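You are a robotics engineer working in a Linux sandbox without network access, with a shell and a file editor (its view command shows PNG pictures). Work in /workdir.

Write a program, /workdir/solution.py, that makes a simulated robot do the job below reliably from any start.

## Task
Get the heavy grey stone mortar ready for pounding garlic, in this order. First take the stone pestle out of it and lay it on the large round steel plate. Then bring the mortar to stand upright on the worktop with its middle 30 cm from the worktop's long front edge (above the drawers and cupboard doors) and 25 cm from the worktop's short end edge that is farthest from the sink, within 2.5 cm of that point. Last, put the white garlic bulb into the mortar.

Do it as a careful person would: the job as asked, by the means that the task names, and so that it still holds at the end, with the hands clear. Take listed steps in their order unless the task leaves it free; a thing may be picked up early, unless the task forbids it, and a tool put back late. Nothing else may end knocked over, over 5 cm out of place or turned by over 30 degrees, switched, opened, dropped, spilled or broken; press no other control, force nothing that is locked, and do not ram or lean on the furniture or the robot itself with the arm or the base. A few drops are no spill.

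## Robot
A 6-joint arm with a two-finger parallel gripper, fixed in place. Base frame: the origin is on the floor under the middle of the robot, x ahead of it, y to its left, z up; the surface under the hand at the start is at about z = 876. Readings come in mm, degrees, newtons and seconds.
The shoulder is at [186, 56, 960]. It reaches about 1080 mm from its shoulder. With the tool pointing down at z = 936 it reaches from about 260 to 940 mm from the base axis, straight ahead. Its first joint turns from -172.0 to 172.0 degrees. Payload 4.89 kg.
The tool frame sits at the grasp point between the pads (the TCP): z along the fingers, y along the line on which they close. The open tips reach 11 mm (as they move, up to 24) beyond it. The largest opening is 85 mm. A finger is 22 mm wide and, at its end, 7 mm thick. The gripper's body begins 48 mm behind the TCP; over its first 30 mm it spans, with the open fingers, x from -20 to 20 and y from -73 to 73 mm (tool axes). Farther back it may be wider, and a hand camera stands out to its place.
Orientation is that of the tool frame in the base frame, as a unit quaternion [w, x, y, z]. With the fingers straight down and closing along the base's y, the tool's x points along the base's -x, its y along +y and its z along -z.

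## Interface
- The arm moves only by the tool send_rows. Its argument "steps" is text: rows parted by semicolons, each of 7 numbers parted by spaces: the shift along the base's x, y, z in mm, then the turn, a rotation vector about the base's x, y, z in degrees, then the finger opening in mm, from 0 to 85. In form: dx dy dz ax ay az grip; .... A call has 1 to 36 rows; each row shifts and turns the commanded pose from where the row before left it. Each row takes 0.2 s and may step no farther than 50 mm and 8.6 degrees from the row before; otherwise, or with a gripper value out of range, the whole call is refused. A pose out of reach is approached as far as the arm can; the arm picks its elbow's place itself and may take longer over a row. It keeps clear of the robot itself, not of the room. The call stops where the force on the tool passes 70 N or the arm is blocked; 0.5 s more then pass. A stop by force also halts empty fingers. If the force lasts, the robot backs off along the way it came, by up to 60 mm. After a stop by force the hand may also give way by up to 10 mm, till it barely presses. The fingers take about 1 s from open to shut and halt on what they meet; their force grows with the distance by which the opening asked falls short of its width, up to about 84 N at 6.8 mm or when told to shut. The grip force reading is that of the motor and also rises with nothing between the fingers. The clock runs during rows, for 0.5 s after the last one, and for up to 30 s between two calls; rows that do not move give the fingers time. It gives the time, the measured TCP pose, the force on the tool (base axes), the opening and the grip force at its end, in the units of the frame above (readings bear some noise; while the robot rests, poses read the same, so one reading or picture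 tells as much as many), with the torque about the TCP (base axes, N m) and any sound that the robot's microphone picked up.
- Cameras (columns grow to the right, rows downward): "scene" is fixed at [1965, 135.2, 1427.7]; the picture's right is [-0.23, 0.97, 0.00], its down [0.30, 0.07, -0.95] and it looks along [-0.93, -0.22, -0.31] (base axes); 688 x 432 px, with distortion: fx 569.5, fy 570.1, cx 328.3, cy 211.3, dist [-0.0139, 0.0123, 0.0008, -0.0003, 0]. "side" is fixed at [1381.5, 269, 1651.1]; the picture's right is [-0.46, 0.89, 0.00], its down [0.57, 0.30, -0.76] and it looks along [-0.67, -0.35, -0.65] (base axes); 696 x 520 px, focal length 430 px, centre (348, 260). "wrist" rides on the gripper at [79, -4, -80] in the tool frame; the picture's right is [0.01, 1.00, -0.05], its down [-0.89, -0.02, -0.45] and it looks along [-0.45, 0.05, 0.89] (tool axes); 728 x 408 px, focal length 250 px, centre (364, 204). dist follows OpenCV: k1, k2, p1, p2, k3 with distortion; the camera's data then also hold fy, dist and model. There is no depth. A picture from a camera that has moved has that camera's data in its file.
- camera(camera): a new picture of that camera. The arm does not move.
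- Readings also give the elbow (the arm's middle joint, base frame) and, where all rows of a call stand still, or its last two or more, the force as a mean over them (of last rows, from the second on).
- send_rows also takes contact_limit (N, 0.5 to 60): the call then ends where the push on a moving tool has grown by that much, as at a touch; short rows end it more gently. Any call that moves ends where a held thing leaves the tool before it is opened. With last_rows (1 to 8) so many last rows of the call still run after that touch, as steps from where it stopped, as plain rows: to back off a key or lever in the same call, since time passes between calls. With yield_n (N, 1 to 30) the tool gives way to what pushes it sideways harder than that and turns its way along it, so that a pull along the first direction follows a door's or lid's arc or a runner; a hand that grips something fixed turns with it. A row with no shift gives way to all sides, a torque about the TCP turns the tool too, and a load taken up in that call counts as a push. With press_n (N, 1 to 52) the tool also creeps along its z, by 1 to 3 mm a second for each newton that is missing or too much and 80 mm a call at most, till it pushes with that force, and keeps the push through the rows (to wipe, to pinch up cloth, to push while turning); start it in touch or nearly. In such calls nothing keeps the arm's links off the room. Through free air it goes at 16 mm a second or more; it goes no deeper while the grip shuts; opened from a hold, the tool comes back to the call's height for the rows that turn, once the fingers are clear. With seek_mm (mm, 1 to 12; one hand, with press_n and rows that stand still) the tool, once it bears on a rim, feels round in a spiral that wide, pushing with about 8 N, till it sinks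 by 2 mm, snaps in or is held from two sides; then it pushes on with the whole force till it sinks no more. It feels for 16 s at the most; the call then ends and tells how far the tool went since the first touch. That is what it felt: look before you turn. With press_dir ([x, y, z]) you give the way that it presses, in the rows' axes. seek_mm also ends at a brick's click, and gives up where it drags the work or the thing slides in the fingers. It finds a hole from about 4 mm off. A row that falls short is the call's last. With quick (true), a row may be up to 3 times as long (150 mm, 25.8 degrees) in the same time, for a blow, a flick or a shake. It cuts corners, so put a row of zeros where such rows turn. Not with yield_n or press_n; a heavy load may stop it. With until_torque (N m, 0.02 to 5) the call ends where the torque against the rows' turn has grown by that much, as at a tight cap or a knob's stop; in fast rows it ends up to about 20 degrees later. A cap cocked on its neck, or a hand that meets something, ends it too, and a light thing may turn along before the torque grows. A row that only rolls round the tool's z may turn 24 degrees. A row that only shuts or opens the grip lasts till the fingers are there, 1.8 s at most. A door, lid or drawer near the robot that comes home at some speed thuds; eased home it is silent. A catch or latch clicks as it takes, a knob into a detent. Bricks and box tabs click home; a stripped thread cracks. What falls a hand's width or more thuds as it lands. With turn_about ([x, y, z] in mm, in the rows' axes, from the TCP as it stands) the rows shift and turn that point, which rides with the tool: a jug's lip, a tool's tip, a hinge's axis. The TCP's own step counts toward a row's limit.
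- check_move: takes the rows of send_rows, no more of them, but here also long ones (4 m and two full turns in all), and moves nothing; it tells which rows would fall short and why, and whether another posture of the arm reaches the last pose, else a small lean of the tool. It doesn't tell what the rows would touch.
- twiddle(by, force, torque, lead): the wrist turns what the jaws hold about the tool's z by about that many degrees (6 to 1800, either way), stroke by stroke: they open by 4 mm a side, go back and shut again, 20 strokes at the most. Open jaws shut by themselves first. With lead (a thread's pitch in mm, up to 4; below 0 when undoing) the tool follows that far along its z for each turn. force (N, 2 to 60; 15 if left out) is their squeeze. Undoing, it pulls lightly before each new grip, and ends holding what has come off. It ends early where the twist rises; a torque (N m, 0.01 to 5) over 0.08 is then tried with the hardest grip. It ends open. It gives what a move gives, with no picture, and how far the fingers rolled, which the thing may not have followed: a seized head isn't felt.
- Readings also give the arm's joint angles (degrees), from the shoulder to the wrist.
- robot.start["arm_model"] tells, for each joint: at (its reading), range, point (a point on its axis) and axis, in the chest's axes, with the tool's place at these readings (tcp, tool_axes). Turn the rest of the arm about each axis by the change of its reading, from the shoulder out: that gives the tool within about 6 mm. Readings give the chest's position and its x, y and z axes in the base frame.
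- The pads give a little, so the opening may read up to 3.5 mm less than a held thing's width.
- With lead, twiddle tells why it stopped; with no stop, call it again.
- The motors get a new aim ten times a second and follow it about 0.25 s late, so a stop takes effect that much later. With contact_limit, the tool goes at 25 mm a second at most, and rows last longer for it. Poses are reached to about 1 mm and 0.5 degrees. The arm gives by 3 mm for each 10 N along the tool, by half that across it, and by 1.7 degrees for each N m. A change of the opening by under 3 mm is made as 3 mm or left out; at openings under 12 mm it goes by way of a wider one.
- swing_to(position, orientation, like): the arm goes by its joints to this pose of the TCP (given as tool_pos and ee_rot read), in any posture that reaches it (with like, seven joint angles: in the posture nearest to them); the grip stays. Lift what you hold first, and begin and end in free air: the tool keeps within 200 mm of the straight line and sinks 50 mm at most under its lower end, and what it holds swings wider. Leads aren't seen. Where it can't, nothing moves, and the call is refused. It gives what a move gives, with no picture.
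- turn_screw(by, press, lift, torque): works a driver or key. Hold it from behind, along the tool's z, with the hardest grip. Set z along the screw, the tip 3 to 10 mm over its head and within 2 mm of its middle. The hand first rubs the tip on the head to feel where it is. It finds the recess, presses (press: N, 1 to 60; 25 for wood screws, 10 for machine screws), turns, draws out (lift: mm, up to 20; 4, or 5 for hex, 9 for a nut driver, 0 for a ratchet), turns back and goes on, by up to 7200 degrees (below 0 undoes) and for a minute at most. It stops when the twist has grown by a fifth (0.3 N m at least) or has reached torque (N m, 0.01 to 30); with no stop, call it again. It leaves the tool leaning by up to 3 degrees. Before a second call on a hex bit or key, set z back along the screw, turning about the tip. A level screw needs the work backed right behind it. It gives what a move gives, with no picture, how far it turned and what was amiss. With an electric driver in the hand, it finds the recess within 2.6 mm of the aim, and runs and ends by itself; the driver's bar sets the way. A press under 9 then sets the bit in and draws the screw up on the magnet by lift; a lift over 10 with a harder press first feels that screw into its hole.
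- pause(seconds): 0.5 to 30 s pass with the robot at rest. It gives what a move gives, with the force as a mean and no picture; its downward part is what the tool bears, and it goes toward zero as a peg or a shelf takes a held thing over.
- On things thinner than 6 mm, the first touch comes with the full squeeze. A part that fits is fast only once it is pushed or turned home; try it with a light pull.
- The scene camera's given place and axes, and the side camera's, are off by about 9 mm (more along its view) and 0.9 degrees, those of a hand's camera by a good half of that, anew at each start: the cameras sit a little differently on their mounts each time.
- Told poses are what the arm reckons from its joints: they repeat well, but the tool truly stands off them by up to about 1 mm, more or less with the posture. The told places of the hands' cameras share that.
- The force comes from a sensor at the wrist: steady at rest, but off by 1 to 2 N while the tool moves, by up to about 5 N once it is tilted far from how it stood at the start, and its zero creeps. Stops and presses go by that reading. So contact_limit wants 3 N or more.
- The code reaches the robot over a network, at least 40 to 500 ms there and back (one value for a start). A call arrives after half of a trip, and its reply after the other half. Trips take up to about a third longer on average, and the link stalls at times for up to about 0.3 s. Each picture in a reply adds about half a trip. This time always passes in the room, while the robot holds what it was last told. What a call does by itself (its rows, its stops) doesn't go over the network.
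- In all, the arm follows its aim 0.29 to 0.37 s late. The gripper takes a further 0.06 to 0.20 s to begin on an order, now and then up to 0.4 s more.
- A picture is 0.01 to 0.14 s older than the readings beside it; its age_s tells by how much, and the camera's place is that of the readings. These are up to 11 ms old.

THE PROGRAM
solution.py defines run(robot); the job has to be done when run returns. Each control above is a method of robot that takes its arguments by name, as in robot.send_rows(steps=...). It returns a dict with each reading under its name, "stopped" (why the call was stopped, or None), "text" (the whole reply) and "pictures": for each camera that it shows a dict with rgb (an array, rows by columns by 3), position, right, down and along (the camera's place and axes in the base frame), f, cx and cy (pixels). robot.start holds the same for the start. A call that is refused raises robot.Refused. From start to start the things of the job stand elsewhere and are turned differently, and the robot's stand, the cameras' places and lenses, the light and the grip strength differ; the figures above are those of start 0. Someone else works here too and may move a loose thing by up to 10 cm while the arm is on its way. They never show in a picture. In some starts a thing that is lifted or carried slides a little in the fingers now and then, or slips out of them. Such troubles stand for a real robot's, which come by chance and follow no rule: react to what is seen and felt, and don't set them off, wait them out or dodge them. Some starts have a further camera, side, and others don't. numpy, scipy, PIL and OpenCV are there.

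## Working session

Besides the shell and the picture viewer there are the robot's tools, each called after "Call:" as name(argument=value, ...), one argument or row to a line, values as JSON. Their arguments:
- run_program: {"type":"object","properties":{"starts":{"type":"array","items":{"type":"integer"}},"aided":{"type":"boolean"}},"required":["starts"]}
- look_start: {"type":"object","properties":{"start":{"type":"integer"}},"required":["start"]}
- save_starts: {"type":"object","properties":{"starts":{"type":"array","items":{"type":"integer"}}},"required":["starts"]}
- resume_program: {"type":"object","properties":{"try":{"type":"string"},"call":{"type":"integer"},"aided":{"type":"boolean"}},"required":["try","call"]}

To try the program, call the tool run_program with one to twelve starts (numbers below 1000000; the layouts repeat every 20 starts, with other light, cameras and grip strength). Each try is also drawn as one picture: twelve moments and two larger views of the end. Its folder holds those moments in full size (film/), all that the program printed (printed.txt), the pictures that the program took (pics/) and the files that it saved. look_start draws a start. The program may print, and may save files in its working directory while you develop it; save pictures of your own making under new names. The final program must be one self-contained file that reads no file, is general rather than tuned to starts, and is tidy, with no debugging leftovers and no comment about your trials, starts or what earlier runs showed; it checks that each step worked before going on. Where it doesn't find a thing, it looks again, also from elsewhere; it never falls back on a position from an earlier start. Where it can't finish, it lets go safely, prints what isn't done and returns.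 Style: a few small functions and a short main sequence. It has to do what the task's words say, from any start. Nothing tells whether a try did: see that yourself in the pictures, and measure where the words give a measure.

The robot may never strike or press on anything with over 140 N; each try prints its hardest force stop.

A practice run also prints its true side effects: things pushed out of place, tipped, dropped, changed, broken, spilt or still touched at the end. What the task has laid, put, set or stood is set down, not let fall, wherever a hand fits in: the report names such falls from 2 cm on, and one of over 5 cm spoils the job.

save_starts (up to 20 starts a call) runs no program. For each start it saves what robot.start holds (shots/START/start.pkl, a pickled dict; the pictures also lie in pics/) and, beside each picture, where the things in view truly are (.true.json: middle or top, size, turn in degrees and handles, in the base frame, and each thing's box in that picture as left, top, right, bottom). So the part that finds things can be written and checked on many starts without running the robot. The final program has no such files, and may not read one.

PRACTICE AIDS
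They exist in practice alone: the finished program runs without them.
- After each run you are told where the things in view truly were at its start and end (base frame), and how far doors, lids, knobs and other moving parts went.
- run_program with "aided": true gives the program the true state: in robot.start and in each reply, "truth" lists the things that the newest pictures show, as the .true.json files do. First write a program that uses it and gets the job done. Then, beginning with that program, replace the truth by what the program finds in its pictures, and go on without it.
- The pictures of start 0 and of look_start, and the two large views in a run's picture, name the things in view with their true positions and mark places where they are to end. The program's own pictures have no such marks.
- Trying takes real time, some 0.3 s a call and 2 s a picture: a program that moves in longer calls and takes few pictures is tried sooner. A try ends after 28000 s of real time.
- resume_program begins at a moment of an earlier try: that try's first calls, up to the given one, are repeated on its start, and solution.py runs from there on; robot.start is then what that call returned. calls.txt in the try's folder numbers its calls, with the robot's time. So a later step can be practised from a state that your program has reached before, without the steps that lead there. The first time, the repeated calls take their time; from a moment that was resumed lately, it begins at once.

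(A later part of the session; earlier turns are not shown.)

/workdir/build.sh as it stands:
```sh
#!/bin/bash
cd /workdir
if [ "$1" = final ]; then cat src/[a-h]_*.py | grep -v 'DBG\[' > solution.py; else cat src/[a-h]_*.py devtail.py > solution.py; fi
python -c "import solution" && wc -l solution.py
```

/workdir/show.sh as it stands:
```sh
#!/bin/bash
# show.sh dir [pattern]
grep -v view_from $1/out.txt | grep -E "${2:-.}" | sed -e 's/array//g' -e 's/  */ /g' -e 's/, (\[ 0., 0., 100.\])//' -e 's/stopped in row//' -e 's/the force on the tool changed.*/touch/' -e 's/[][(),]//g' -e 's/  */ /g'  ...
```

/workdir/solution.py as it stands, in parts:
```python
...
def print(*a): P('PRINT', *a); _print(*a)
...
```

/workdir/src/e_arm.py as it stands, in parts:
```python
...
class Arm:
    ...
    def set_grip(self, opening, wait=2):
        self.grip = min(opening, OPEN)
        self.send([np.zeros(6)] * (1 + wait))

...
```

Call:
run_program(
  starts=[3006,3018,3039,5208,5219,5201,5202,5205,5211,5216,5223,5214],
)

```text
start 3006: the program ran to its end; ended at 336 s after 186 calls; force stops 0; side effects: none; picture: runs/037_start3006/film.png
truly, at the start (base frame, mm): pestle middle [456.0, -603.0, 972.0], turned -145.0 degrees; steel plate middle [769.0, 155.0, 892.0], turned -154.0 degrees; mortar middle [430.0, -621.0, 925.0], turned -157.0 degrees; worktop right of the hob top [626.0, -352.0, 880.0], turned -179.0 degrees; garlic bulb middle [335.0, -174.0, 906.0], turned 150.0 degrees; teaspoon middle [655.0, -160.0, 887.0], turned -104.0 degrees; dial middle [466.0, -411.0, 928.0], turned to 0.0 degrees (shut 0.0, open 355.0); steel tumbler middle [645.0, -393.0, 929.0], turned -139.0 degrees; kitchen timer middle [466.0, -411.0, 898.0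], turned -154.0 degrees; steel cup of salt middle [768.0, -244.0, 899.0], turned -120.0 degrees; steel cup of turmeric middle [786.0, -130.0, 899.0], turned -125.0 degrees; lid middle [721.0, -569.0, 1148.0], turned -172.0 degrees
truly, at the end (base frame, mm): pestle middle [770.0, 159.0, 903.0], turned -101.0 degrees; steel plate middle [769.0, 155.0, 892.0], turned -154.0 degrees; mortar middle [538.0, -47.0, 925.0], turned -137.0 degrees; worktop right of the hob top [626.0, -352.0, 880.0], turned -179.0 degrees; garlic bulb middle [538.0, -51.0, 930.0], turned 146.0 degrees; steel cup of turmeric middle [786.0, -130.0, 899.0], turned -125.0 degrees
truly, parts that move: dial turns from 0 (shut) to 355 (open) degrees: 0 at the start, 0 to 0 on the way, 0 at the end; top drawer slides from 0 (shut) to 475 (open) mm: 0 at the start, 0 to 0 on the way, 0 at the end; second drawer slides from 0 (shut) to 475 (open) mm: 0 at the start, 0 to 0 on the way, 0 at the end; yellow gas lever turns from 0 (shut) to 90 (open) degrees: 0 at the start, 0 to 0 on the way, 0 at the end
Done.
goal [539.6 -45.1 879.6] t 335.3

start 3018: the program ran to its end; ended at 284 s after 186 calls; force stops 0; side effects: none; picture: runs/037_start3018/film.png
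truly, at the start (base frame, mm): pestle middle [426.0, -649.0, 959.0], turned -100.0 degrees; steel plate middle [848.0, 14.0, 878.0], turned -99.0 degrees; mortar middle [426.0, -681.0, 912.0], turned -134.0 degrees; worktop right of the hob top [667.0, -439.0, 867.0], turned 179.0 degrees; garlic bulb middle [421.0, -113.0, 892.0], turned -110.0 degrees
truly, at the end (base frame, mm): pestle middle [852.0, 17.0, 889.0], turned -52.0 degrees; steel plate middle [848.0, 14.0, 878.0], turned -99.0 degrees; mortar middle [594.0, -127.0, 912.0], turned -114.0 degrees; worktop right of the hob top [667.0, -439.0, 867.0], turned 179.0 degrees; garlic bulb middle [594.0, -128.0, 916.0], turned -120.0 degrees; steel cup of turmeric middle [859.0, -167.0, 885.0], turned -167.0 degrees; teaspoon middle [768.0, -196.0, 874.0], turned -77.0 degrees
truly, parts that move: dial turns from 0 (shut) to 355 (open) degrees: 0 at the start, 0 to 0 on the way, 0 at the end; yellow gas lever turns from 0 (shut) to 90 (open) degrees: 0 at the start, 0 to 0 on the way, 0 at the end; top drawer slides from 0 (shut) to 475 (open) mm: 0 at the start, 0 to 0 on the way, 0 at the end; second drawer slides from 0 (shut) to 475 (open) mm: 0 at the start, 0 to 0 on the way, 0 at the end
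Done.
goal [ 593.6 -127.1  867.4] t 283.8

start 3039: the program ran to its end; ended at 383 s after 258 calls; force stops 0; side effects: none; picture: runs/037_start3039/film.png
truly, at the start (base frame, mm): pestle middle [471.0, -564.0, 967.0], turned -130.0 degrees; steel plate middle [821.0, 187.0, 885.0], turned 21.0 degrees; mortar middle [449.0, -591.0, 918.0], turned -156.0 degrees; worktop right of the hob top [663.0, -330.0, 873.0], turned -173.0 degrees; garlic bulb middle [423.0, -376.0, 899.0], turned 39.0 degrees
truly, at the end (base frame, mm): pestle middle [819.0, 186.0, 894.0], turned -80.0 degrees; steel plate middle [822.0, 188.0, 885.0], turned 21.0 degrees; mortar middle [546.0, -30.0, 918.0], turned -155.0 degrees; worktop right of the hob top [663.0, -330.0, 873.0], turned -173.0 degrees; garlic bulb middle [540.0, -32.0, 923.0], turned 66.0 degrees; steel cup of turmeric middle [827.0, -41.0, 892.0], turned -145.0 degrees
truly, parts that move: dial turns from 0 (shut) to 355 (open) degrees: 0 at the start, 0 to 0 on the way, 0 at the end; top drawer slides from 0 (shut) to 475 (open) mm: 0 at the start, 0 to 0 on the way, 0 at the end; second drawer slides from 0 (shut) to 475 (open) mm: 0 at the start, 0 to 0 on the way, 0 at the end; yellow gas lever turns from 0 (shut) to 90 (open) degrees: 0 at the start, 0 to 0 on the way, 0 at the end
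Setback: stopped in row 5: the held thing left the tool; the commanded pose is now the measured one
Setback: stopped in row 7: the held thing left the tool; the commanded pose is now the measured one
Done.
goal [546.9 -30.6 871.8] t 382.5

start 5208: the program ran to its end; ended at 304 s after 209 calls; force stops 0; side effects: none; picture: runs/037_start5208/film.png
truly, at the start (base frame, mm): pestle middle [448.0, -582.0, 959.0], turned -124.0 degrees; steel plate middle [820.0, 98.0, 877.0], turned -168.0 degrees; mortar middle [429.0, -610.0, 911.0], turned -150.0 degrees; worktop right of the hob top [683.0, -358.0, 866.0], turned -177.0 degrees; garlic bulb middle [395.0, -421.0, 891.0], turned 138.0 degrees
truly, at the end (base frame, mm): pestle middle [824.0, 98.0, 887.0], turned -90.0 degrees; steel plate middle [820.0, 98.0, 877.0], turned -168.0 degrees; mortar middle [587.0, -53.0, 911.0], turned -118.0 degrees; worktop right of the hob top [683.0, -358.0, 866.0], turned -177.0 degrees; garlic bulb middle [585.0, -56.0, 915.0], turned -163.0 degrees; steel cup of turmeric middle [862.0, -88.0, 884.0], turned -141.0 degrees; teaspoon middle [725.0, -138.0, 873.0], turned -142.0 degrees
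truly, parts that move: dial turns from 0 (shut) to 355 (open) degrees: 0 at the start, 0 to 0 on the way, 0 at the end; top drawer slides from 0 (shut) to 475 (open) mm: 0 at the start, 0 to 0 on the way, 0 at the end; yellow gas lever turns from 0 (shut) to 90 (open) degrees: 0 at the start, 0 to 0 on the way, 0 at the end
Setback: the mortar is not where it was
Done.
goal [587.1 -52.1 866.8] t 303.6

start 5219: the program ran to its end; ended at 329 s after 216 calls; force stops 0; side effects: none; picture: runs/037_start5219/film.png
truly, at the start (base frame, mm): pestle middle [471.0, -564.0, 967.0], turned -130.0 degrees; steel plate middle [821.0, 187.0, 885.0], turned 21.0 degrees; mortar middle [449.0, -591.0, 918.0], turned -156.0 degrees; worktop right of the hob top [663.0, -330.0, 873.0], turned -173.0 degrees; garlic bulb middle [423.0, -376.0, 899.0], turned 39.0 degrees; dial middle [506.0, -349.0, 921.0], turned to 0.0 degrees (shut 0.0, open 355.0)
truly, at the end (base frame, mm): pestle middle [823.0, 192.0, 896.0], turned -85.0 degrees; steel plate middle [820.0, 187.0, 885.0], turned 22.0 degrees; mortar middle [548.0, -32.0, 918.0], turned -124.0 degrees; worktop right of the hob top [663.0, -330.0, 873.0], turned -173.0 degrees; garlic bulb middle [545.0, -33.0, 923.0], turned 39.0 degrees; steel cup of turmeric middle [827.0, -41.0, 892.0], turned -145.0 degrees
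truly, parts that move: dial turns from 0 (shut) to 355 (open) degrees: 0 at the start, 0 to 0 on the way, 0 at the end; yellow gas lever turns from 0 (shut) to 90 (open) degrees: 0 at the start, 0 to 0 on the way, 0 at the end
Setback: the mortar is not where it was
Done.
goal [547.1 -32.4 875. ] t 328.8

start 5201: the program ran to its end; ended at 332 s after 187 calls; force stops 0; side effects: none; picture: runs/037_start5201/film.png
truly, at the start (base frame, mm): pestle middle [493.0, -568.0, 961.0], turned -107.0 degrees; steel plate middle [803.0, 183.0, 879.0], turned 88.0 degrees; mortar middle [468.0, -591.0, 913.0], turned -142.0 degrees; worktop right of the hob top [657.0, -306.0, 868.0], turned -174.0 degrees; garlic bulb middle [615.0, -128.0, 893.0], turned 44.0 degrees
truly, at the end (base frame, mm): pestle middle [805.0, 186.0, 890.0], turned -75.0 degrees; steel plate middle [803.0, 183.0, 879.0], turned 88.0 degrees; mortar middle [544.0, -9.0, 913.0], turned -92.0 degrees; worktop right of the hob top [657.0, -306.0, 868.0], turned -174.0 degrees; garlic bulb middle [543.0, -9.0, 917.0], turned 46.0 degrees; steel cup of turmeric middle [800.0, -19.0, 886.0], turned -114.0 degrees
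truly, parts that move: dial turns from 0 (shut) to 355 (open) degrees: 0 at the start, 0 to 0 on the way, 0 at the end; top drawer slides from 0 (shut) to 475 (open) mm: 0 at the start, 0 to 0 on the way, 0 at the end; second drawer slides from 0 (shut) to 475 (open) mm: 0 at the start, 0 to 0 on the way, 0 at the end
Done.
goal [543.8  -7.  868.8] t 331.8

start 5202: the program ran to its end; ended at 381 s after 215 calls; force stops 0; side effects: none; picture: runs/037_start5202/film.png
truly, at the start (base frame, mm): pestle middle [424.0, -628.0, 967.0], turned -144.0 degrees; steel plate middle [872.0, 13.0, 884.0], turned 178.0 degrees; mortar middle [396.0, -649.0, 918.0], turned -170.0 degrees; worktop right of the hob top [622.0, -461.0, 873.0], turned 176.0 degrees; garlic bulb middle [535.0, -300.0, 899.0], turned 53.0 degrees
truly, at the end (base frame, mm): pestle middle [876.0, 11.0, 895.0], turned -86.0 degrees; steel plate middle [872.0, 13.0, 884.0], turned 178.0 degrees; mortar middle [564.0, -149.0, 918.0], turned -139.0 degrees; worktop right of the hob top [622.0, -461.0, 873.0], turned 176.0 degrees; garlic bulb middle [561.0, -153.0, 923.0], turned 85.0 degrees; teaspoon middle [716.0, -227.0, 880.0], turned -47.0 degrees; steel cup of turmeric middle [882.0, -258.0, 891.0], turned 163.0 degrees
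truly, parts that move: dial turns from 0 (shut) to 355 (open) degrees: 0 at the start, 0 to 0 on the way, 0 at the end; yellow gas lever turns from 0 (shut) to 90 (open) degrees: 0 at the start, 0 to 0 on the way, 0 at the end
Setback: the mortar is not where it was
Done.
goal [ 565.3 -146.1  875.1] t 380.5

start 5205: the program ran to its end; ended at 277 s after 194 calls; force stops 0; side effects: none; picture: runs/037_start5205/film.png
truly, at the start (base frame, mm): pestle middle [386.0, -710.0, 960.0], turned -157.0 degrees; steel plate middle [881.0, -52.0, 878.0], turned -33.0 degrees; mortar middle [363.0, -735.0, 912.0], turned -152.0 degrees; worktop right of the hob top [595.0, -494.0, 867.0], turned 175.0 degrees; garlic bulb middle [438.0, -374.0, 892.0], turned 58.0 degrees
truly, at the end (base frame, mm): pestle middle [882.0, -66.0, 889.0], turned -96.0 degrees; steel plate middle [881.0, -52.0, 878.0], turned -33.0 degrees; mortar middle [539.0, -177.0, 912.0], turned -132.0 degrees; worktop right of the hob top [595.0, -494.0, 867.0], turned 175.0 degrees; garlic bulb middle [538.0, -175.0, 916.0], turned 47.0 degrees; steel cup of turmeric middle [847.0, -306.0, 885.0], turned 172.0 degrees
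truly, parts that move: dial turns from 0 (shut) to 355 (open) degrees: 0 at the start, 0 to 0 on the way, 0 at the end; top drawer slides from 0 (shut) to 475 (open) mm: 0 at the start, 0 to 0 on the way, 0 at the end; second drawer slides from 0 (shut) to 475 (open) mm: 0 at the start, 0 to 0 on the way, 0 at the end; front right burner knob turns from 0 (shut) to 180 (open) degrees: 0 at the start, 0 to 0 on the way, 0 at the end; oven temperature dial turns from 0 (shut) to 260 (open) degrees: 0 at the start, 0 to 0 on the way, 0 at the end; yellow gas lever turns from 0 (shut) to 90 (open) degrees: 0 at the start, 0 to 0 on the way, 0 at the end
Done.
goal [ 540.5 -176.7  863.7] t 277.1

start 5211: the program ran to its end; ended at 295 s after 174 calls; force stops 0; side effects: none; picture: runs/037_start5211/film.png
truly, at the start (base frame, mm): pestle middle [483.0, -630.0, 966.0], turned -127.0 degrees; steel plate middle [944.0, 147.0, 884.0], turned -144.0 degrees; mortar middle [463.0, -658.0, 917.0], turned -153.0 degrees; worktop right of the hob top [642.0, -353.0, 872.0], turned -176.0 degrees; garlic bulb middle [574.0, -310.0, 898.0], turned 171.0 degrees
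truly, at the end (base frame, mm): pestle middle [947.0, 148.0, 895.0], turned -58.0 degrees; steel plate middle [944.0, 147.0, 884.0], turned -144.0 degrees; mortar middle [540.0, -51.0, 917.0], turned -101.0 degrees; worktop right of the hob top [642.0, -353.0, 872.0], turned -176.0 degrees; garlic bulb middle [538.0, -53.0, 922.0], turned 174.0 degrees; steel cup of turmeric middle [825.0, -46.0, 891.0], turned -161.0 degrees
truly, parts that move: dial turns from 0 (shut) to 355 (open) degrees: 0 at the start, 0 to 0 on the way, 0 at the end; top drawer slides from 0 (shut) to 475 (open) mm: 0 at the start, 0 to 0 on the way, 0 at the end; second drawer slides from 0 (shut) to 475 (open) mm: 0 at the start, 0 to 0 on the way, 0 at the end; oven temperature dial turns from 0 (shut) to 260 (open) degrees: 0 at the start, 0 to 0 on the way, 0 at the end; front right burner knob turns from 0 (shut) to 180 (open) degrees: 0 at the start, 0 to 0 on the way, 0 at the end; back right burner knob turns from 0 (shut) to 180 (open) degrees: 0 at the start, 0 to 0 on the way, 0 at the end; yellow gas lever turns from 0 (shut) to 90 (open) degrees: 0 at the start, 0 to 0 on the way, 0 at the end
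Done.
goal [540.9 -50.3 872.2] t 294.6

start 5216: the program ran to its end; ended at 290 s after 186 calls; force stops 0; side effects: none; picture: runs/037_start5216/film.png
truly, at the start (base frame, mm): pestle middle [472.0, -548.0, 961.0], turned -103.0 degrees; steel plate middle [782.0, 171.0, 881.0], turned -65.0 degrees; mortar middle [453.0, -574.0, 914.0], turned -157.0 degrees; worktop right of the hob top [636.0, -361.0, 869.0], turned -174.0 degrees; garlic bulb middle [337.0, -374.0, 895.0], turned 38.0 degrees
truly, at the end (base frame, mm): pestle middle [784.0, 173.0, 891.0], turned -76.0 degrees; steel plate middle [782.0, 171.0, 881.0], turned -65.0 degrees; mortar middle [523.0, -62.0, 914.0], turned -135.0 degrees; worktop right of the hob top [636.0, -361.0, 869.0], turned -174.0 degrees; garlic bulb middle [525.0, -60.0, 919.0], turned 77.0 degrees; steel cup of turmeric middle [837.0, -129.0, 888.0], turned -134.0 degrees
truly, parts that move: dial turns from 0 (shut) to 355 (open) degrees: 0 at the start, 0 to 0 on the way, 0 at the end; yellow gas lever turns from 0 (shut) to 90 (open) degrees: 0 at the start, 0 to 0 on the way, 0 at the end
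Done.
goal [525.3 -61.2 870.3] t 289.7

start 5223: the program ran to its end; ended at 292 s after 183 calls; force stops 0; side effects: none; picture: runs/037_start5223/film.png
truly, at the start (base frame, mm): pestle middle [843.0, -494.0, 962.0], turned -72.0 degrees; steel plate middle [893.0, 422.0, 880.0], turned -35.0 degrees; mortar middle [853.0, -526.0, 913.0], turned -98.0 degrees; worktop right of the hob top [879.0, -195.0, 868.0], turned -138.0 degrees; garlic bulb middle [723.0, -245.0, 894.0], turned -69.0 degrees
truly, at the end (base frame, mm): pestle middle [900.0, 422.0, 891.0], turned -20.0 degrees; steel plate middle [893.0, 423.0, 880.0], turned -35.0 degrees; mortar middle [612.0, -17.0, 913.0], turned -78.0 degrees; worktop right of the hob top [879.0, -195.0, 868.0], turned -138.0 degrees; garlic bulb middle [614.0, -19.0, 918.0], turned -52.0 degrees; steel cup of turmeric middle [888.0, 129.0, 887.0], turned -133.0 degrees
truly, parts that move: dial turns from 0 (shut) to 355 (open) degrees: 0 at the start, 0 to 0 on the way, 0 at the end; front right burner knob turns from 0 (shut) to 180 (open) degrees: 0 at the start, 0 to 0 on the way, 0 at the end; back right burner knob turns from 0 (shut) to 180 (open) degrees: 0 at the start, 0 to 0 on the way, 0 at the end; middle burner knob turns from 0 (shut) to 180 (open) degrees: 0 at the start, 0 to 0 on the way, 0 at the end
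Done.
goal [612.5 -16.7 869.2] t 292.0

start 5214: the program ran to its end; ended at 424 s after 232 calls; force stops 0; side effects: none; picture: runs/037_start5214/film.png
truly, at the start (base frame, mm): pestle middle [378.0, -607.0, 963.0], turned -132.0 degrees; steel plate middle [976.0, 29.0, 883.0], turned 84.0 degrees; mortar middle [358.0, -632.0, 917.0], turned -135.0 degrees; worktop right of the hob top [585.0, -456.0, 872.0], turned 176.0 degrees; garlic bulb middle [317.0, -156.0, 897.0], turned -76.0 degrees
truly, at the end (base frame, mm): pestle middle [978.0, 24.0, 895.0], turned -135.0 degrees; steel plate middle [976.0, 29.0, 883.0], turned 84.0 degrees; mortar middle [526.0, -143.0, 917.0], turned -105.0 degrees; worktop right of the hob top [585.0, -456.0, 872.0], turned 176.0 degrees; garlic bulb middle [527.0, -141.0, 921.0], turned -47.0 degrees
truly, parts that move: dial turns from 0 (shut) to 355 (open) degrees: 0 at the start, 0 to 0 on the way, 0 at the end; front right burner knob turns from 0 (shut) to 180 (open) degrees: 0 at the start, 0 to 0 on the way, 0 at the end; back right burner knob turns from 0 (shut) to 180 (open) degrees: 0 at the start, 0 to 0 on the way, 0 at the end; yellow gas lever turns from 0 (shut) to 90 (open) degrees: 0 at the start, 0 to 0 on the way, 0 at the end
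Setback: stopped in row 21: the held thing left the tool; the commanded pose is now the measured one
Setback: the fingers met something on their way down
Done.
goal [ 527.5 -141.5  873.1] t 422.9
```

```bash
cd /workdir; grep -c "set_grip.*left the tool" runs/037_*/out.txt | tr '\n' ' '; echo; ./show.sh runs/037_start3039 | grep -B2 -A6 "PRINT Setback" | cut -c1-130; echo; ./show.sh runs/037_start5214 | grep -B2 -A14 "PRINT Setback" | cut -c1-130
```

```text
runs/037_start3006/out.txt:0 runs/037_start3018/out.txt:0 runs/037_start3039/out.txt:0 runs/037_start5201/out.txt:0 runs/037_start5202/out.txt:0 runs/037_start5205/out.txt:0 runs/037_start5208/out.txt:0 runs/037_start5211/out.txt:1 runs/037_start5214/out.txt:0 runs/037_start5216/out.txt:0 runs/037_start5219/out.txt:0 runs/037_start5223/out.txt:0 
ROUTE 102. 87. 29. 75. 71. 12. 7. 7. 10. 7. 31. 31. 0.
 carry t 117.0 n 52 366.4 -151.6 128.6 lean 36 J6 -64.0 str 539 F -0.4 0.0 -1.6 gap 0.0 20.0 5: the held thing left the tool; the 
PRINT Setback: 5: the held thing left the tool; the commanded pose is now the measured one
 back_off t 119.0 n 6 366.3 -151.4 203.9 lean 36 J6 -64.1 str 576 F -0.7 0.2 -1.3 gap 0.0 18.7 
STEP lay_pestle
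 rise t 121.5 n 9 342.4 -159.1 339.7 lean 0 J6 -25.9 str 673 F 0.4 -0.3 -0.1 gap 84.8 0.0 
FIND plate scan 7 547.9 -119.3 0. score 88.0
FIND pestle scan 8 429.8 -231.6 15.7 16.4 98.6 -2.8 score 368.0
FIND pestle scan 9 429. -237.6 16. 15.5 98.8 -2.4 score 484.0
--
ROUTE 22. 11. 27. 0.
 carry t 163.3 n 17 416.9 -210.8 126.9 lean 9 J6 83.9 str 595 F 0.7 -0.8 0.4 gap 0.0 23.0 7: the held thing left the tool; the com
PRINT Setback: 7: the held thing left the tool; the commanded pose is now the measured one
 back_off t 165.3 n 6 416.1 -210.8 201.9 lean 8 J6 83.9 str 634 F 0.6 -0.6 0.8 gap 0.0 23.1 
STEP lay_pestle
 rise t 168.5 n 12 391.5 -205.3 339.7 lean 0 J6 0.6 str 707 F 0.0 -0.5 -0.4 gap 85.1 0.1 
FIND plate scan 11 549.5 -116.9 0. score 91.0
FIND pestle scan 12 421.2 -227.2 16.8 -1.5 99.9 -3. score 435.0
 approach t 182.9 n 1 396.5 -226.4 339.8 lean 0 J6 -13.3 str 710 F 0.1 0.1 0.0 gap 59.9 0.0 

ROUTE 99. 88. 19. 36. 26. 10. 10. 6. 8. 21. 30. 23. 7. 34. 0.
 carry t 116.7 n 62 128.9 -449.6 140. lean 35 J6 -107.9 str 271 F -0.3 0.0 -0.2 gap 0.0 20.3 21: the held thing left the tool; the
PRINT Setback: 21: the held thing left the tool; the commanded pose is now the measured one
 back_off t 118.9 n 6 129.1 -449.1 214.9 lean 35 J6 -108.0 str 330 F -0.2 0.5 -0.6 gap 0.0 20.2 
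STEP lay_pestle
 rise t 122.7 n 14 109.8 -433.8 339.3 lean 0 J6 -15.1 str 575 F -0.3 0.1 -0.4 gap 85.2 0.0 
FIND plate scan 5 683.3 -101.2 0. score 88.0
FIND pestle scan 6 151.4 -553.1 17.2 43.6 90. -0.6 score 391.0
FIND pestle scan 7 151.8 -557.7 17.3 42.1 90.7 -1.6 score 440.0
 approach t 152.9 n 2 138.6 -536.9 340. lean 0 J6 -1.4 str 629 F -0.2 0.1 0.3 gap 60.1 0.0 
FIND pestle scan 8 150.9 -554.4 16.2 41.1 91.2 -2.1 score 539.0
 reach_down t 166.7 n 12 149.3 -559.2 40.1 lean 39 J6 36.2 str 528 F 0.3 0.0 -1.7 gap 60.1 0.0 12: touch
PRINT Setback: the fingers met something on their way down
 back_off t 168.9 n 6 148.2 -559. 114.9 lean 39 J6 36.2 str 561 F 0.4 0.4 -2.0 gap 60.1 0.2 
STEP lay_pestle
 rise t 172.5 n 13 127. -546.3 339.8 lean 1 J6 -30.7 str 628 F -0.2 0.1 -0.3 gap 85.2 0.1 
FIND plate scan 9 686.3 -99.6 0. score 92.0
FIND pestle scan 10 150.6 -555.9 17.2 40.4 91.5 -1.2 score 418.0
 approach t 195.6 n 3 135.3 -536.3 340.8 lean 0 J6 -6.5 str 627 F 0.0 0.0 -0.2 gap 60.1 0.1 
FIND pestle scan 11 151. -554.6 17.2 41.1 91.1 -2.7 score 556.0
 reach_down t 209.6 n 12 152.5 -550.6 27.4 lean 28 J6 42.3 str 501 F 0.3 0.2 -1.1 gap 60.1 0.1 
 reach_down t 211.4 n 11 152.7 -550.8 20.6 lean 28 J6 42.3 str 498 F 0.0 0.6 -0.8 gap 60.5 0.4 5: touch
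 reach_down t 212.7 n 1 153.2 -549.8 25.9 lean 28 J6 42.9 str 496 F -0.1 0.3 -1.5 gap 60.1 0.1 
 set_grip t 215.3 n 4 153.1 -550. 26.2 lean 28 J6 42.9 str 497 F 0.0 0.2 -1.2 gap 27.2 27.7 
 bring t 216.9 n 3 153.3 -549.4 41. lean 28 J6 42.9 str 502 F 0.4 0.3 -4.7 gap 27.2 27.9 
ROUTE 70. 7. 4. 7. 13. 10. 21. 21. 8. 22. 23. 18. 0.
 carry t 230.1 n 53 689.8 -95.9 118. lean 30 J6 124.7 str 761 F 0.5 0.0 -4.6 gap 26.4 28.2 
```

```bash
cd /workdir; rm -rf keep/src_v6; cp -r src keep/src_v6; ./build.sh final; cp solution.py keep/final_v6.py; grep -n -i -E "DBG|truth|pickle|open\(|start [0-9]|trial|debug|TODO" solution.py; awk 'length>120' solution.py | wc -l; python - <<'E'
import ast,re
s=open('/workdir/solution.py').read(); t=ast.parse(s)
names=[n.name for n in ast.walk(t) if isinstance(n,(ast.FunctionDef,ast.ClassDef))]+[x.id for n in t.body if isinstance(n,ast.Assign) for g in n.targets for x in ast.walk(g) if isinstance(x,ast.Name)]
print('unused:',[n for n in names if len(re.findall(r'\b'+n+r'\b',s))<2])
print('longest:',sorted(((n.end_lineno-n.lineno+1,n.name) for n in ast.walk(t) if isinstance(n,ast.FunctionDef)))[-4:])
E
md5sum solution.py
```

```text
973 solution.py
0
unused: ['run']
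longest: [(19, 'pestle_grasps'), (21, 'approach'), (23, 'best_fit'), (24, 'stereo')]
679acb1c8a7eccb384a599b1fae0ca87  solution.py
```

Call:
run_program(
  starts=[62412,62413,62414,62415,62416,62417,62418,62419,62420,62421,62422,62423],
)

```text
start 62412: the program ran to its end; ended at 351 s after 220 calls; force stops 0; side effects: none; picture: runs/038_start62412/film.png
truly, at the start (base frame, mm): pestle middle [421.0, -591.0, 966.0], turned -116.0 degrees; steel plate middle [876.0, 121.0, 884.0], turned -173.0 degrees; mortar middle [406.0, -623.0, 917.0], turned -142.0 degrees; worktop right of the hob top [642.0, -371.0, 872.0], turned -179.0 degrees; garlic bulb middle [514.0, -269.0, 898.0], turned -100.0 degrees
truly, at the end (base frame, mm): pestle middle [882.0, 127.0, 894.0], turned -81.0 degrees; steel plate middle [877.0, 121.0, 884.0], turned -173.0 degrees; mortar middle [558.0, -67.0, 917.0], turned -101.0 degrees; worktop right of the hob top [642.0, -371.0, 872.0], turned -179.0 degrees; garlic bulb middle [562.0, -73.0, 922.0], turned -84.0 degrees; steel cup of turmeric middle [812.0, -115.0, 891.0], turned -142.0 degrees
truly, parts that move: dial turns from 0 (shut) to 355 (open) degrees: 0 at the start, 0 to 0 on the way, 0 at the end; top drawer slides from 0 (shut) to 475 (open) mm: 0 at the start, 0 to 0 on the way, 0 at the end; second drawer slides from 0 (shut) to 475 (open) mm: 0 at the start, 0 to 0 on the way, 0 at the end; oven temperature dial turns from 0 (shut) to 260 (open) degrees: 0 at the start, 0 to 0 on the way, 0 at the end; yellow gas lever turns from 0 (shut) to 90 (open) degrees: 0 at the start, 0 to 0 on the way, 0 at the end
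Setback: the mortar is not where it was
Done.

start 62413: the program ran to its end; ended at 275 s after 175 calls; force stops 0; side effects: none; picture: runs/038_start62413/film.png
truly, at the start (base frame, mm): pestle middle [427.0, -575.0, 960.0], turned -111.0 degrees; steel plate middle [830.0, 160.0, 878.0], turned -11.0 degrees; mortar middle [414.0, -607.0, 911.0], turned -137.0 degrees; worktop right of the hob top [655.0, -337.0, 866.0], turned -175.0 degrees; garlic bulb middle [353.0, -81.0, 892.0], turned 68.0 degrees
truly, at the end (base frame, mm): pestle middle [843.0, 139.0, 889.0], turned -67.0 degrees; steel plate middle [830.0, 160.0, 878.0], turned -11.0 degrees; mortar middle [547.0, -38.0, 911.0], turned -135.0 degrees; worktop right of the hob top [655.0, -337.0, 866.0], turned -175.0 degrees; garlic bulb middle [549.0, -35.0, 916.0], turned 117.0 degrees; steel cup of turmeric middle [813.0, -74.0, 884.0], turned -134.0 degrees; teaspoon middle [717.0, -102.0, 873.0], turned -52.0 degrees
truly, parts that move: dial turns from 0 (shut) to 355 (open) degrees: 0 at the start, 0 to 0 on the way, 0 at the end; yellow gas lever turns from 0 (shut) to 90 (open) degrees: 0 at the start, 0 to 0 on the way, 0 at the end
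Done.

start 62414: the program ran to its end; ended at 258 s after 174 calls; force stops 0; side effects: none; picture: runs/038_start62414/film.png
truly, at the start (base frame, mm): pestle middle [378.0, -607.0, 964.0], turned -132.0 degrees; steel plate middle [976.0, 29.0, 883.0], turned 84.0 degrees; mortar middle [358.0, -632.0, 917.0], turned -135.0 degrees; worktop right of the hob top [585.0, -456.0, 872.0], turned 176.0 degrees; garlic bulb middle [317.0, -156.0, 897.0], turned -76.0 degrees; dial middle [467.0, -376.0, 920.0], turned to 0.0 degrees (shut 0.0, open 355.0); kitchen timer middle [467.0, -376.0, 889.0], turned 152.0 degrees
truly, at the end (base frame, mm): pestle middle [980.0, 28.0, 894.0], turned -67.0 degrees; steel plate middle [976.0, 29.0, 883.0], turned 84.0 degrees; mortar middle [526.0, -143.0, 917.0], turned -96.0 degrees; garlic bulb middle [527.0, -143.0, 921.0], turned -66.0 degrees
truly, parts that move: dial turns from 0 (shut) to 355 (open) degrees: 0 at the start, 0 to 0 on the way, 0 at the end; front right burner knob turns from 0 (shut) to 180 (open) degrees: 0 at the start, 0 to 0 on the way, 0 at the end; back right burner knob turns from 0 (shut) to 180 (open) degrees: 0 at the start, 0 to 0 on the way, 0 at the end; yellow gas lever turns from 0 (shut) to 90 (open) degrees: 0 at the start, 0 to 0 on the way, 0 at the end
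Done.

start 62415: the program ran to its end; ended at 249 s after 181 calls; force stops 0; side effects: none; picture: runs/038_start62415/film.png
truly, at the start (base frame, mm): pestle middle [491.0, -520.0, 962.0], turned -153.0 degrees; steel plate middle [768.0, 137.0, 881.0], turned -89.0 degrees; mortar middle [467.0, -542.0, 915.0], turned -159.0 degrees; worktop right of the hob top [654.0, -327.0, 870.0], turned -176.0 degrees; garlic bulb middle [382.0, -238.0, 895.0], turned 83.0 degrees; dial middle [609.0, -304.0, 918.0], turned to 0.0 degrees (shut 0.0, open 355.0); kitchen timer middle [609.0, -304.0, 887.0], turned 137.0 degrees; steel tumbler middle [726.0, -293.0, 918.0], turned -173.0 degrees; lid middle [768.0, -530.0, 1137.0], turned -150.0 degrees; teaspoon middle [712.0, -96.0, 877.0], turned -83.0 degrees; sunflower oil bottle middle [768.0, -530.0, 1006.0], turned -150.0 degrees; steel cup of salt middle [798.0, -223.0, 888.0], turned -161.0 degrees
truly, at the end (base frame, mm): pestle middle [768.0, 133.0, 892.0], turned -109.0 degrees; steel plate middle [768.0, 137.0, 881.0], turned -89.0 degrees; mortar middle [553.0, -24.0, 915.0], turned -117.0 degrees; worktop right of the hob top [654.0, -327.0, 870.0], turned -176.0 degrees; garlic bulb middle [549.0, -18.0, 919.0], turned 94.0 degrees; steel cup of turmeric middle [825.0, -103.0, 888.0], turned -160.0 degrees; teaspoon middle [712.0, -96.0, 877.0], turned -83.0 degrees
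truly, parts that move: dial turns from 0 (shut) to 355 (open) degrees: 0 at the start, 0 to 0 on the way, 0 at the end; top drawer slides from 0 (shut) to 475 (open) mm: 0 at the start, 0 to 0 on the way, 0 at the end; second drawer slides from 0 (shut) to 475 (open) mm: 0 at the start, 0 to 0 on the way, 0 at the end
Done.

start 62416: the program ran to its end; ended at 348 s after 216 calls; force stops 0; side effects: none; picture: runs/038_start62416/film.png
truly, at the start (base frame, mm): pestle middle [472.0, -548.0, 961.0], turned -103.0 degrees; steel plate middle [782.0, 171.0, 881.0], turned -65.0 degrees; mortar middle [454.0, -574.0, 914.0], turned -157.0 degrees; worktop right of the hob top [636.0, -361.0, 869.0], turned -174.0 degrees; garlic bulb middle [337.0, -374.0, 895.0], turned 38.0 degrees; dial middle [517.0, -387.0, 917.0], turned to 0.0 degrees (shut 0.0, open 355.0); kitchen timer middle [517.0, -387.0, 887.0], turned 136.0 degrees; steel tumbler middle [609.0, -331.0, 918.0], turned -126.0 degrees
truly, at the end (base frame, mm): pestle middle [787.0, 172.0, 891.0], turned -76.0 degrees; steel plate middle [782.0, 171.0, 881.0], turned -65.0 degrees; mortar middle [522.0, -61.0, 914.0], turned -126.0 degrees; worktop right of the hob top [636.0, -361.0, 869.0], turned -174.0 degrees; garlic bulb middle [523.0, -60.0, 919.0], turned 89.0 degrees; steel cup of turmeric middle [837.0, -128.0, 888.0], turned -134.0 degrees
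truly, parts that move: dial turns from 0 (shut) to 355 (open) degrees: 0 at the start, 0 to 0 on the way, 0 at the end; yellow gas lever turns from 0 (shut) to 90 (open) degrees: 0 at the start, 0 to 0 on the way, 0 at the end
Setback: the mortar is not where it was
Done.

start 62417: the program ran to its end; ended at 276 s after 175 calls; force stops 0; side effects: none; picture: runs/038_start62417/film.png
truly, at the start (base frame, mm): pestle middle [420.0, -543.0, 971.0], turned -109.0 degrees; steel plate middle [813.0, 119.0, 888.0], turned -169.0 degrees; mortar middle [409.0, -576.0, 922.0], turned -135.0 degrees; worktop right of the hob top [608.0, -373.0, 877.0], turned -179.0 degrees; garlic bulb middle [507.0, -268.0, 903.0], turned 42.0 degrees
truly, at the end (base frame, mm): pestle middle [815.0, 118.0, 899.0], turned -91.0 degrees; steel plate middle [813.0, 119.0, 888.0], turned -169.0 degrees; mortar middle [525.0, -66.0, 922.0], turned -96.0 degrees; worktop right of the hob top [608.0, -373.0, 877.0], turned -179.0 degrees; garlic bulb middle [524.0, -64.0, 927.0], turned 83.0 degrees; steel cup of turmeric middle [833.0, -91.0, 895.0], turned -165.0 degrees; teaspoon middle [673.0, -137.0, 884.0], turned -111.0 degrees
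truly, parts that move: dial turns from 0 (shut) to 355 (open) degrees: 0 at the start, 0 to 0 on the way, 0 at the end; top drawer slides from 0 (shut) to 475 (open) mm: 0 at the start, 0 to 0 on the way, 0 at the end; second drawer slides from 0 (shut) to 475 (open) mm: 0 at the start, 0 to 0 on the way, 0 at the end; yellow gas lever turns from 0 (shut) to 90 (open) degrees: 0 at the start, 0 to 0 on the way, 0 at the end
Done.

start 62418: the program ran to its end; ended at 270 s after 188 calls; force stops 0; side effects: none; picture: runs/038_start62418/film.png
truly, at the start (base frame, mm): pestle middle [426.0, -649.0, 959.0], turned -100.0 degrees; steel plate middle [848.0, 14.0, 878.0], turned -99.0 degrees; mortar middle [426.0, -681.0, 912.0], turned -134.0 degrees; worktop right of the hob top [667.0, -439.0, 867.0], turned 179.0 degrees; garlic bulb middle [421.0, -113.0, 892.0], turned -110.0 degrees; dial middle [521.0, -510.0, 915.0], turned to 0.0 degrees (shut 0.0, open 355.0); steel tumbler middle [637.0, -372.0, 915.0], turned -135.0 degrees; kitchen timer middle [521.0, -510.0, 884.0], turned -172.0 degrees; lid middle [664.0, -672.0, 1134.0], turned -154.0 degrees
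truly, at the end (base frame, mm): pestle middle [852.0, 14.0, 889.0], turned -72.0 degrees; steel plate middle [848.0, 15.0, 878.0], turned -99.0 degrees; mortar middle [591.0, -130.0, 912.0], turned -94.0 degrees; worktop right of the hob top [667.0, -439.0, 867.0], turned 179.0 degrees; garlic bulb middle [591.0, -128.0, 916.0], turned -67.0 degrees; steel cup of turmeric middle [859.0, -167.0, 885.0], turned -167.0 degrees; teaspoon middle [768.0, -196.0, 874.0], turned -77.0 degrees
truly, parts that move: dial turns from 0 (shut) to 355 (open) degrees: 0 at the start, 0 to 0 on the way, 0 at the end; yellow gas lever turns from 0 (shut) to 90 (open) degrees: 0 at the start, 0 to 0 on the way, 0 at the end; top drawer slides from 0 (shut) to 475 (open) mm: 0 at the start, 0 to 0 on the way, 0 at the end; second drawer slides from 0 (shut) to 475 (open) mm: 0 at the start, 0 to 0 on the way, 0 at the end
Done.

start 62419: the program ran to its end; ended at 268 s after 187 calls; force stops 0; side effects: none; picture: runs/038_start62419/film.png
truly, at the start (base frame, mm): pestle middle [471.0, -564.0, 967.0], turned -130.0 degrees; steel plate middle [821.0, 187.0, 885.0], turned 21.0 degrees; mortar middle [449.0, -591.0, 918.0], turned -156.0 degrees; worktop right of the hob top [663.0, -330.0, 873.0], turned -173.0 degrees; garlic bulb middle [423.0, -376.0, 899.0], turned 39.0 degrees
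truly, at the end (base frame, mm): pestle middle [825.0, 177.0, 894.0], turned -86.0 degrees; steel plate middle [821.0, 187.0, 885.0], turned 22.0 degrees; mortar middle [546.0, -34.0, 918.0], turned -147.0 degrees; worktop right of the hob top [663.0, -330.0, 873.0], turned -173.0 degrees; garlic bulb middle [548.0, -33.0, 923.0], turned 54.0 degrees; steel cup of turmeric middle [827.0, -41.0, 892.0], turned -145.0 degrees
truly, parts that move: dial turns from 0 (shut) to 355 (open) degrees: 0 at the start, 0 to 0 on the way, 0 at the end; top drawer slides from 0 (shut) to 475 (open) mm: 0 at the start, 0 to 0 on the way, 0 at the end; second drawer slides from 0 (shut) to 475 (open) mm: 0 at the start, 0 to 0 on the way, 0 at the end; yellow gas lever turns from 0 (shut) to 90 (open) degrees: 0 at the start, 0 to 0 on the way, 0 at the end
Done.

start 62420: the program ran to its end; ended at 307 s after 177 calls; force stops 0; side effects: none; picture: runs/038_start62420/film.png
truly, at the start (base frame, mm): pestle middle [338.0, -669.0, 970.0], turned -108.0 degrees; steel plate middle [915.0, 5.0, 888.0], turned 56.0 degrees; mortar middle [329.0, -702.0, 921.0], turned -142.0 degrees; worktop right of the hob top [558.0, -435.0, 876.0], turned 177.0 degrees; garlic bulb middle [295.0, -230.0, 902.0], turned -130.0 degrees; teaspoon middle [629.0, -231.0, 883.0], turned -79.0 degrees; steel cup of salt middle [740.0, -313.0, 895.0], turned 166.0 degrees; steel cup of turmeric middle [818.0, -196.0, 895.0], turned 155.0 degrees; steel tumbler middle [602.0, -449.0, 925.0], turned 168.0 degrees; dial middle [404.0, -460.0, 924.0], turned to 0.0 degrees (shut 0.0, open 355.0)
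truly, at the end (base frame, mm): pestle middle [919.0, 3.0, 899.0], turned -75.0 degrees; steel plate middle [915.0, 5.0, 888.0], turned 56.0 degrees; mortar middle [499.0, -119.0, 921.0], turned -141.0 degrees; worktop right of the hob top [558.0, -435.0, 876.0], turned 177.0 degrees; garlic bulb middle [500.0, -118.0, 926.0], turned -70.0 degrees; steel cup of turmeric middle [818.0, -196.0, 895.0], turned 155.0 degrees
truly, parts that move: dial turns from 0 (shut) to 355 (open) degrees: 0 at the start, 0 to 0 on the way, 0 at the end; top drawer slides from 0 (shut) to 475 (open) mm: 0 at the start, 0 to 0 on the way, 0 at the end; front right burner knob turns from 0 (shut) to 180 (open) degrees: 0 at the start, 0 to 0 on the way, 0 at the end; yellow gas lever turns from 0 (shut) to 90 (open) degrees: 0 at the start, 0 to 0 on the way, 0 at the end
Done.

start 62421: the program ran to its end; ended at 283 s after 187 calls; force stops 0; side effects: none; picture: runs/038_start62421/film.png
truly, at the start (base frame, mm): pestle middle [493.0, -568.0, 961.0], turned -107.0 degrees; steel plate middle [803.0, 183.0, 879.0], turned 88.0 degrees; mortar middle [468.0, -591.0, 913.0], turned -142.0 degrees; worktop right of the hob top [657.0, -306.0, 868.0], turned -174.0 degrees; garlic bulb middle [615.0, -128.0, 893.0], turned 44.0 degrees; dial middle [500.0, -388.0, 916.0], turned to 0.0 degrees (shut 0.0, open 355.0); teaspoon middle [748.0, -156.0, 875.0], turned -116.0 degrees
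truly, at the end (base frame, mm): pestle middle [805.0, 184.0, 890.0], turned -75.0 degrees; steel plate middle [803.0, 183.0, 879.0], turned 88.0 degrees; mortar middle [542.0, -7.0, 913.0], turned -101.0 degrees; worktop right of the hob top [657.0, -306.0, 868.0], turned -174.0 degrees; garlic bulb middle [545.0, -7.0, 917.0], turned 73.0 degrees; steel cup of turmeric middle [800.0, -19.0, 886.0], turned -114.0 degrees
truly, parts that move: dial turns from 0 (shut) to 355 (open) degrees: 0 at the start, 0 to 0 on the way, 0 at the end; top drawer slides from 0 (shut) to 475 (open) mm: 0 at the start, 0 to 0 on the way, 0 at the end; second drawer slides from 0 (shut) to 475 (open) mm: 0 at the start, 0 to 0 on the way, 0 at the end
Done.

start 62422: the program ran to its end; ended at 305 s after 176 calls; force stops 0; side effects: none; picture: runs/038_start62422/film.png
truly, at the start (base frame, mm): pestle middle [424.0, -629.0, 967.0], turned -144.0 degrees; steel plate middle [872.0, 12.0, 884.0], turned 178.0 degrees; mortar middle [396.0, -649.0, 918.0], turned -170.0 degrees; worktop right of the hob top [622.0, -461.0, 873.0], turned 176.0 degrees; garlic bulb middle [535.0, -301.0, 899.0], turned 53.0 degrees
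truly, at the end (base frame, mm): pestle middle [876.0, 15.0, 895.0], turned -86.0 degrees; steel plate middle [872.0, 12.0, 884.0], turned 178.0 degrees; mortar middle [565.0, -146.0, 918.0], turned -138.0 degrees; worktop right of the hob top [622.0, -461.0, 873.0], turned 176.0 degrees; garlic bulb middle [562.0, -149.0, 923.0], turned 74.0 degrees; teaspoon middle [716.0, -228.0, 880.0], turned -47.0 degrees; steel cup of turmeric middle [882.0, -259.0, 891.0], turned 163.0 degrees
truly, parts that move: dial turns from 0 (shut) to 355 (open) degrees: 0 at the start, 0 to 0 on the way, 0 at the end; top drawer slides from 0 (shut) to 475 (open) mm: 0 at the start, 0 to 0 on the way, 0 at the end
Done.

start 62423: the program ran to its end; ended at 263 s after 180 calls; force stops 0; side effects: none; picture: runs/038_start62423/film.png
truly, at the start (base frame, mm): pestle middle [843.0, -494.0, 962.0], turned -72.0 degrees; steel plate middle [893.0, 422.0, 880.0], turned -35.0 degrees; mortar middle [853.0, -526.0, 913.0], turned -98.0 degrees; worktop right of the hob top [879.0, -195.0, 868.0], turned -138.0 degrees; garlic bulb middle [723.0, -245.0, 894.0], turned -69.0 degrees
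truly, at the end (base frame, mm): pestle middle [894.0, 423.0, 891.0], turned -30.0 degrees; steel plate middle [893.0, 422.0, 880.0], turned -35.0 degrees; mortar middle [613.0, -17.0, 913.0], turned -88.0 degrees; worktop right of the hob top [879.0, -195.0, 868.0], turned -138.0 degrees; garlic bulb middle [616.0, -19.0, 918.0], turned -51.0 degrees; steel cup of turmeric middle [888.0, 129.0, 887.0], turned -133.0 degrees
truly, parts that move: dial turns from 0 (shut) to 355 (open) degrees: 0 at the start, 0 to 0 on the way, 0 at the end; top drawer slides from 0 (shut) to 475 (open) mm: 0 at the start, 0 to 0 on the way, 0 at the end; front right burner knob turns from 0 (shut) to 180 (open) degrees: 0 at the start, 0 to 0 on the way, 0 at the end; back right burner knob turns from 0 (shut) to 180 (open) degrees: 0 at the start, 0 to 0 on the way, 0 at the end; second drawer slides from 0 (shut) to 475 (open) mm: 0 at the start, 0 to 0 on the way, 0 at the end; middle burner knob turns from 0 (shut) to 180 (open) degrees: 0 at the start, 0 to 0 on the way, 0 at the end
Done.
```

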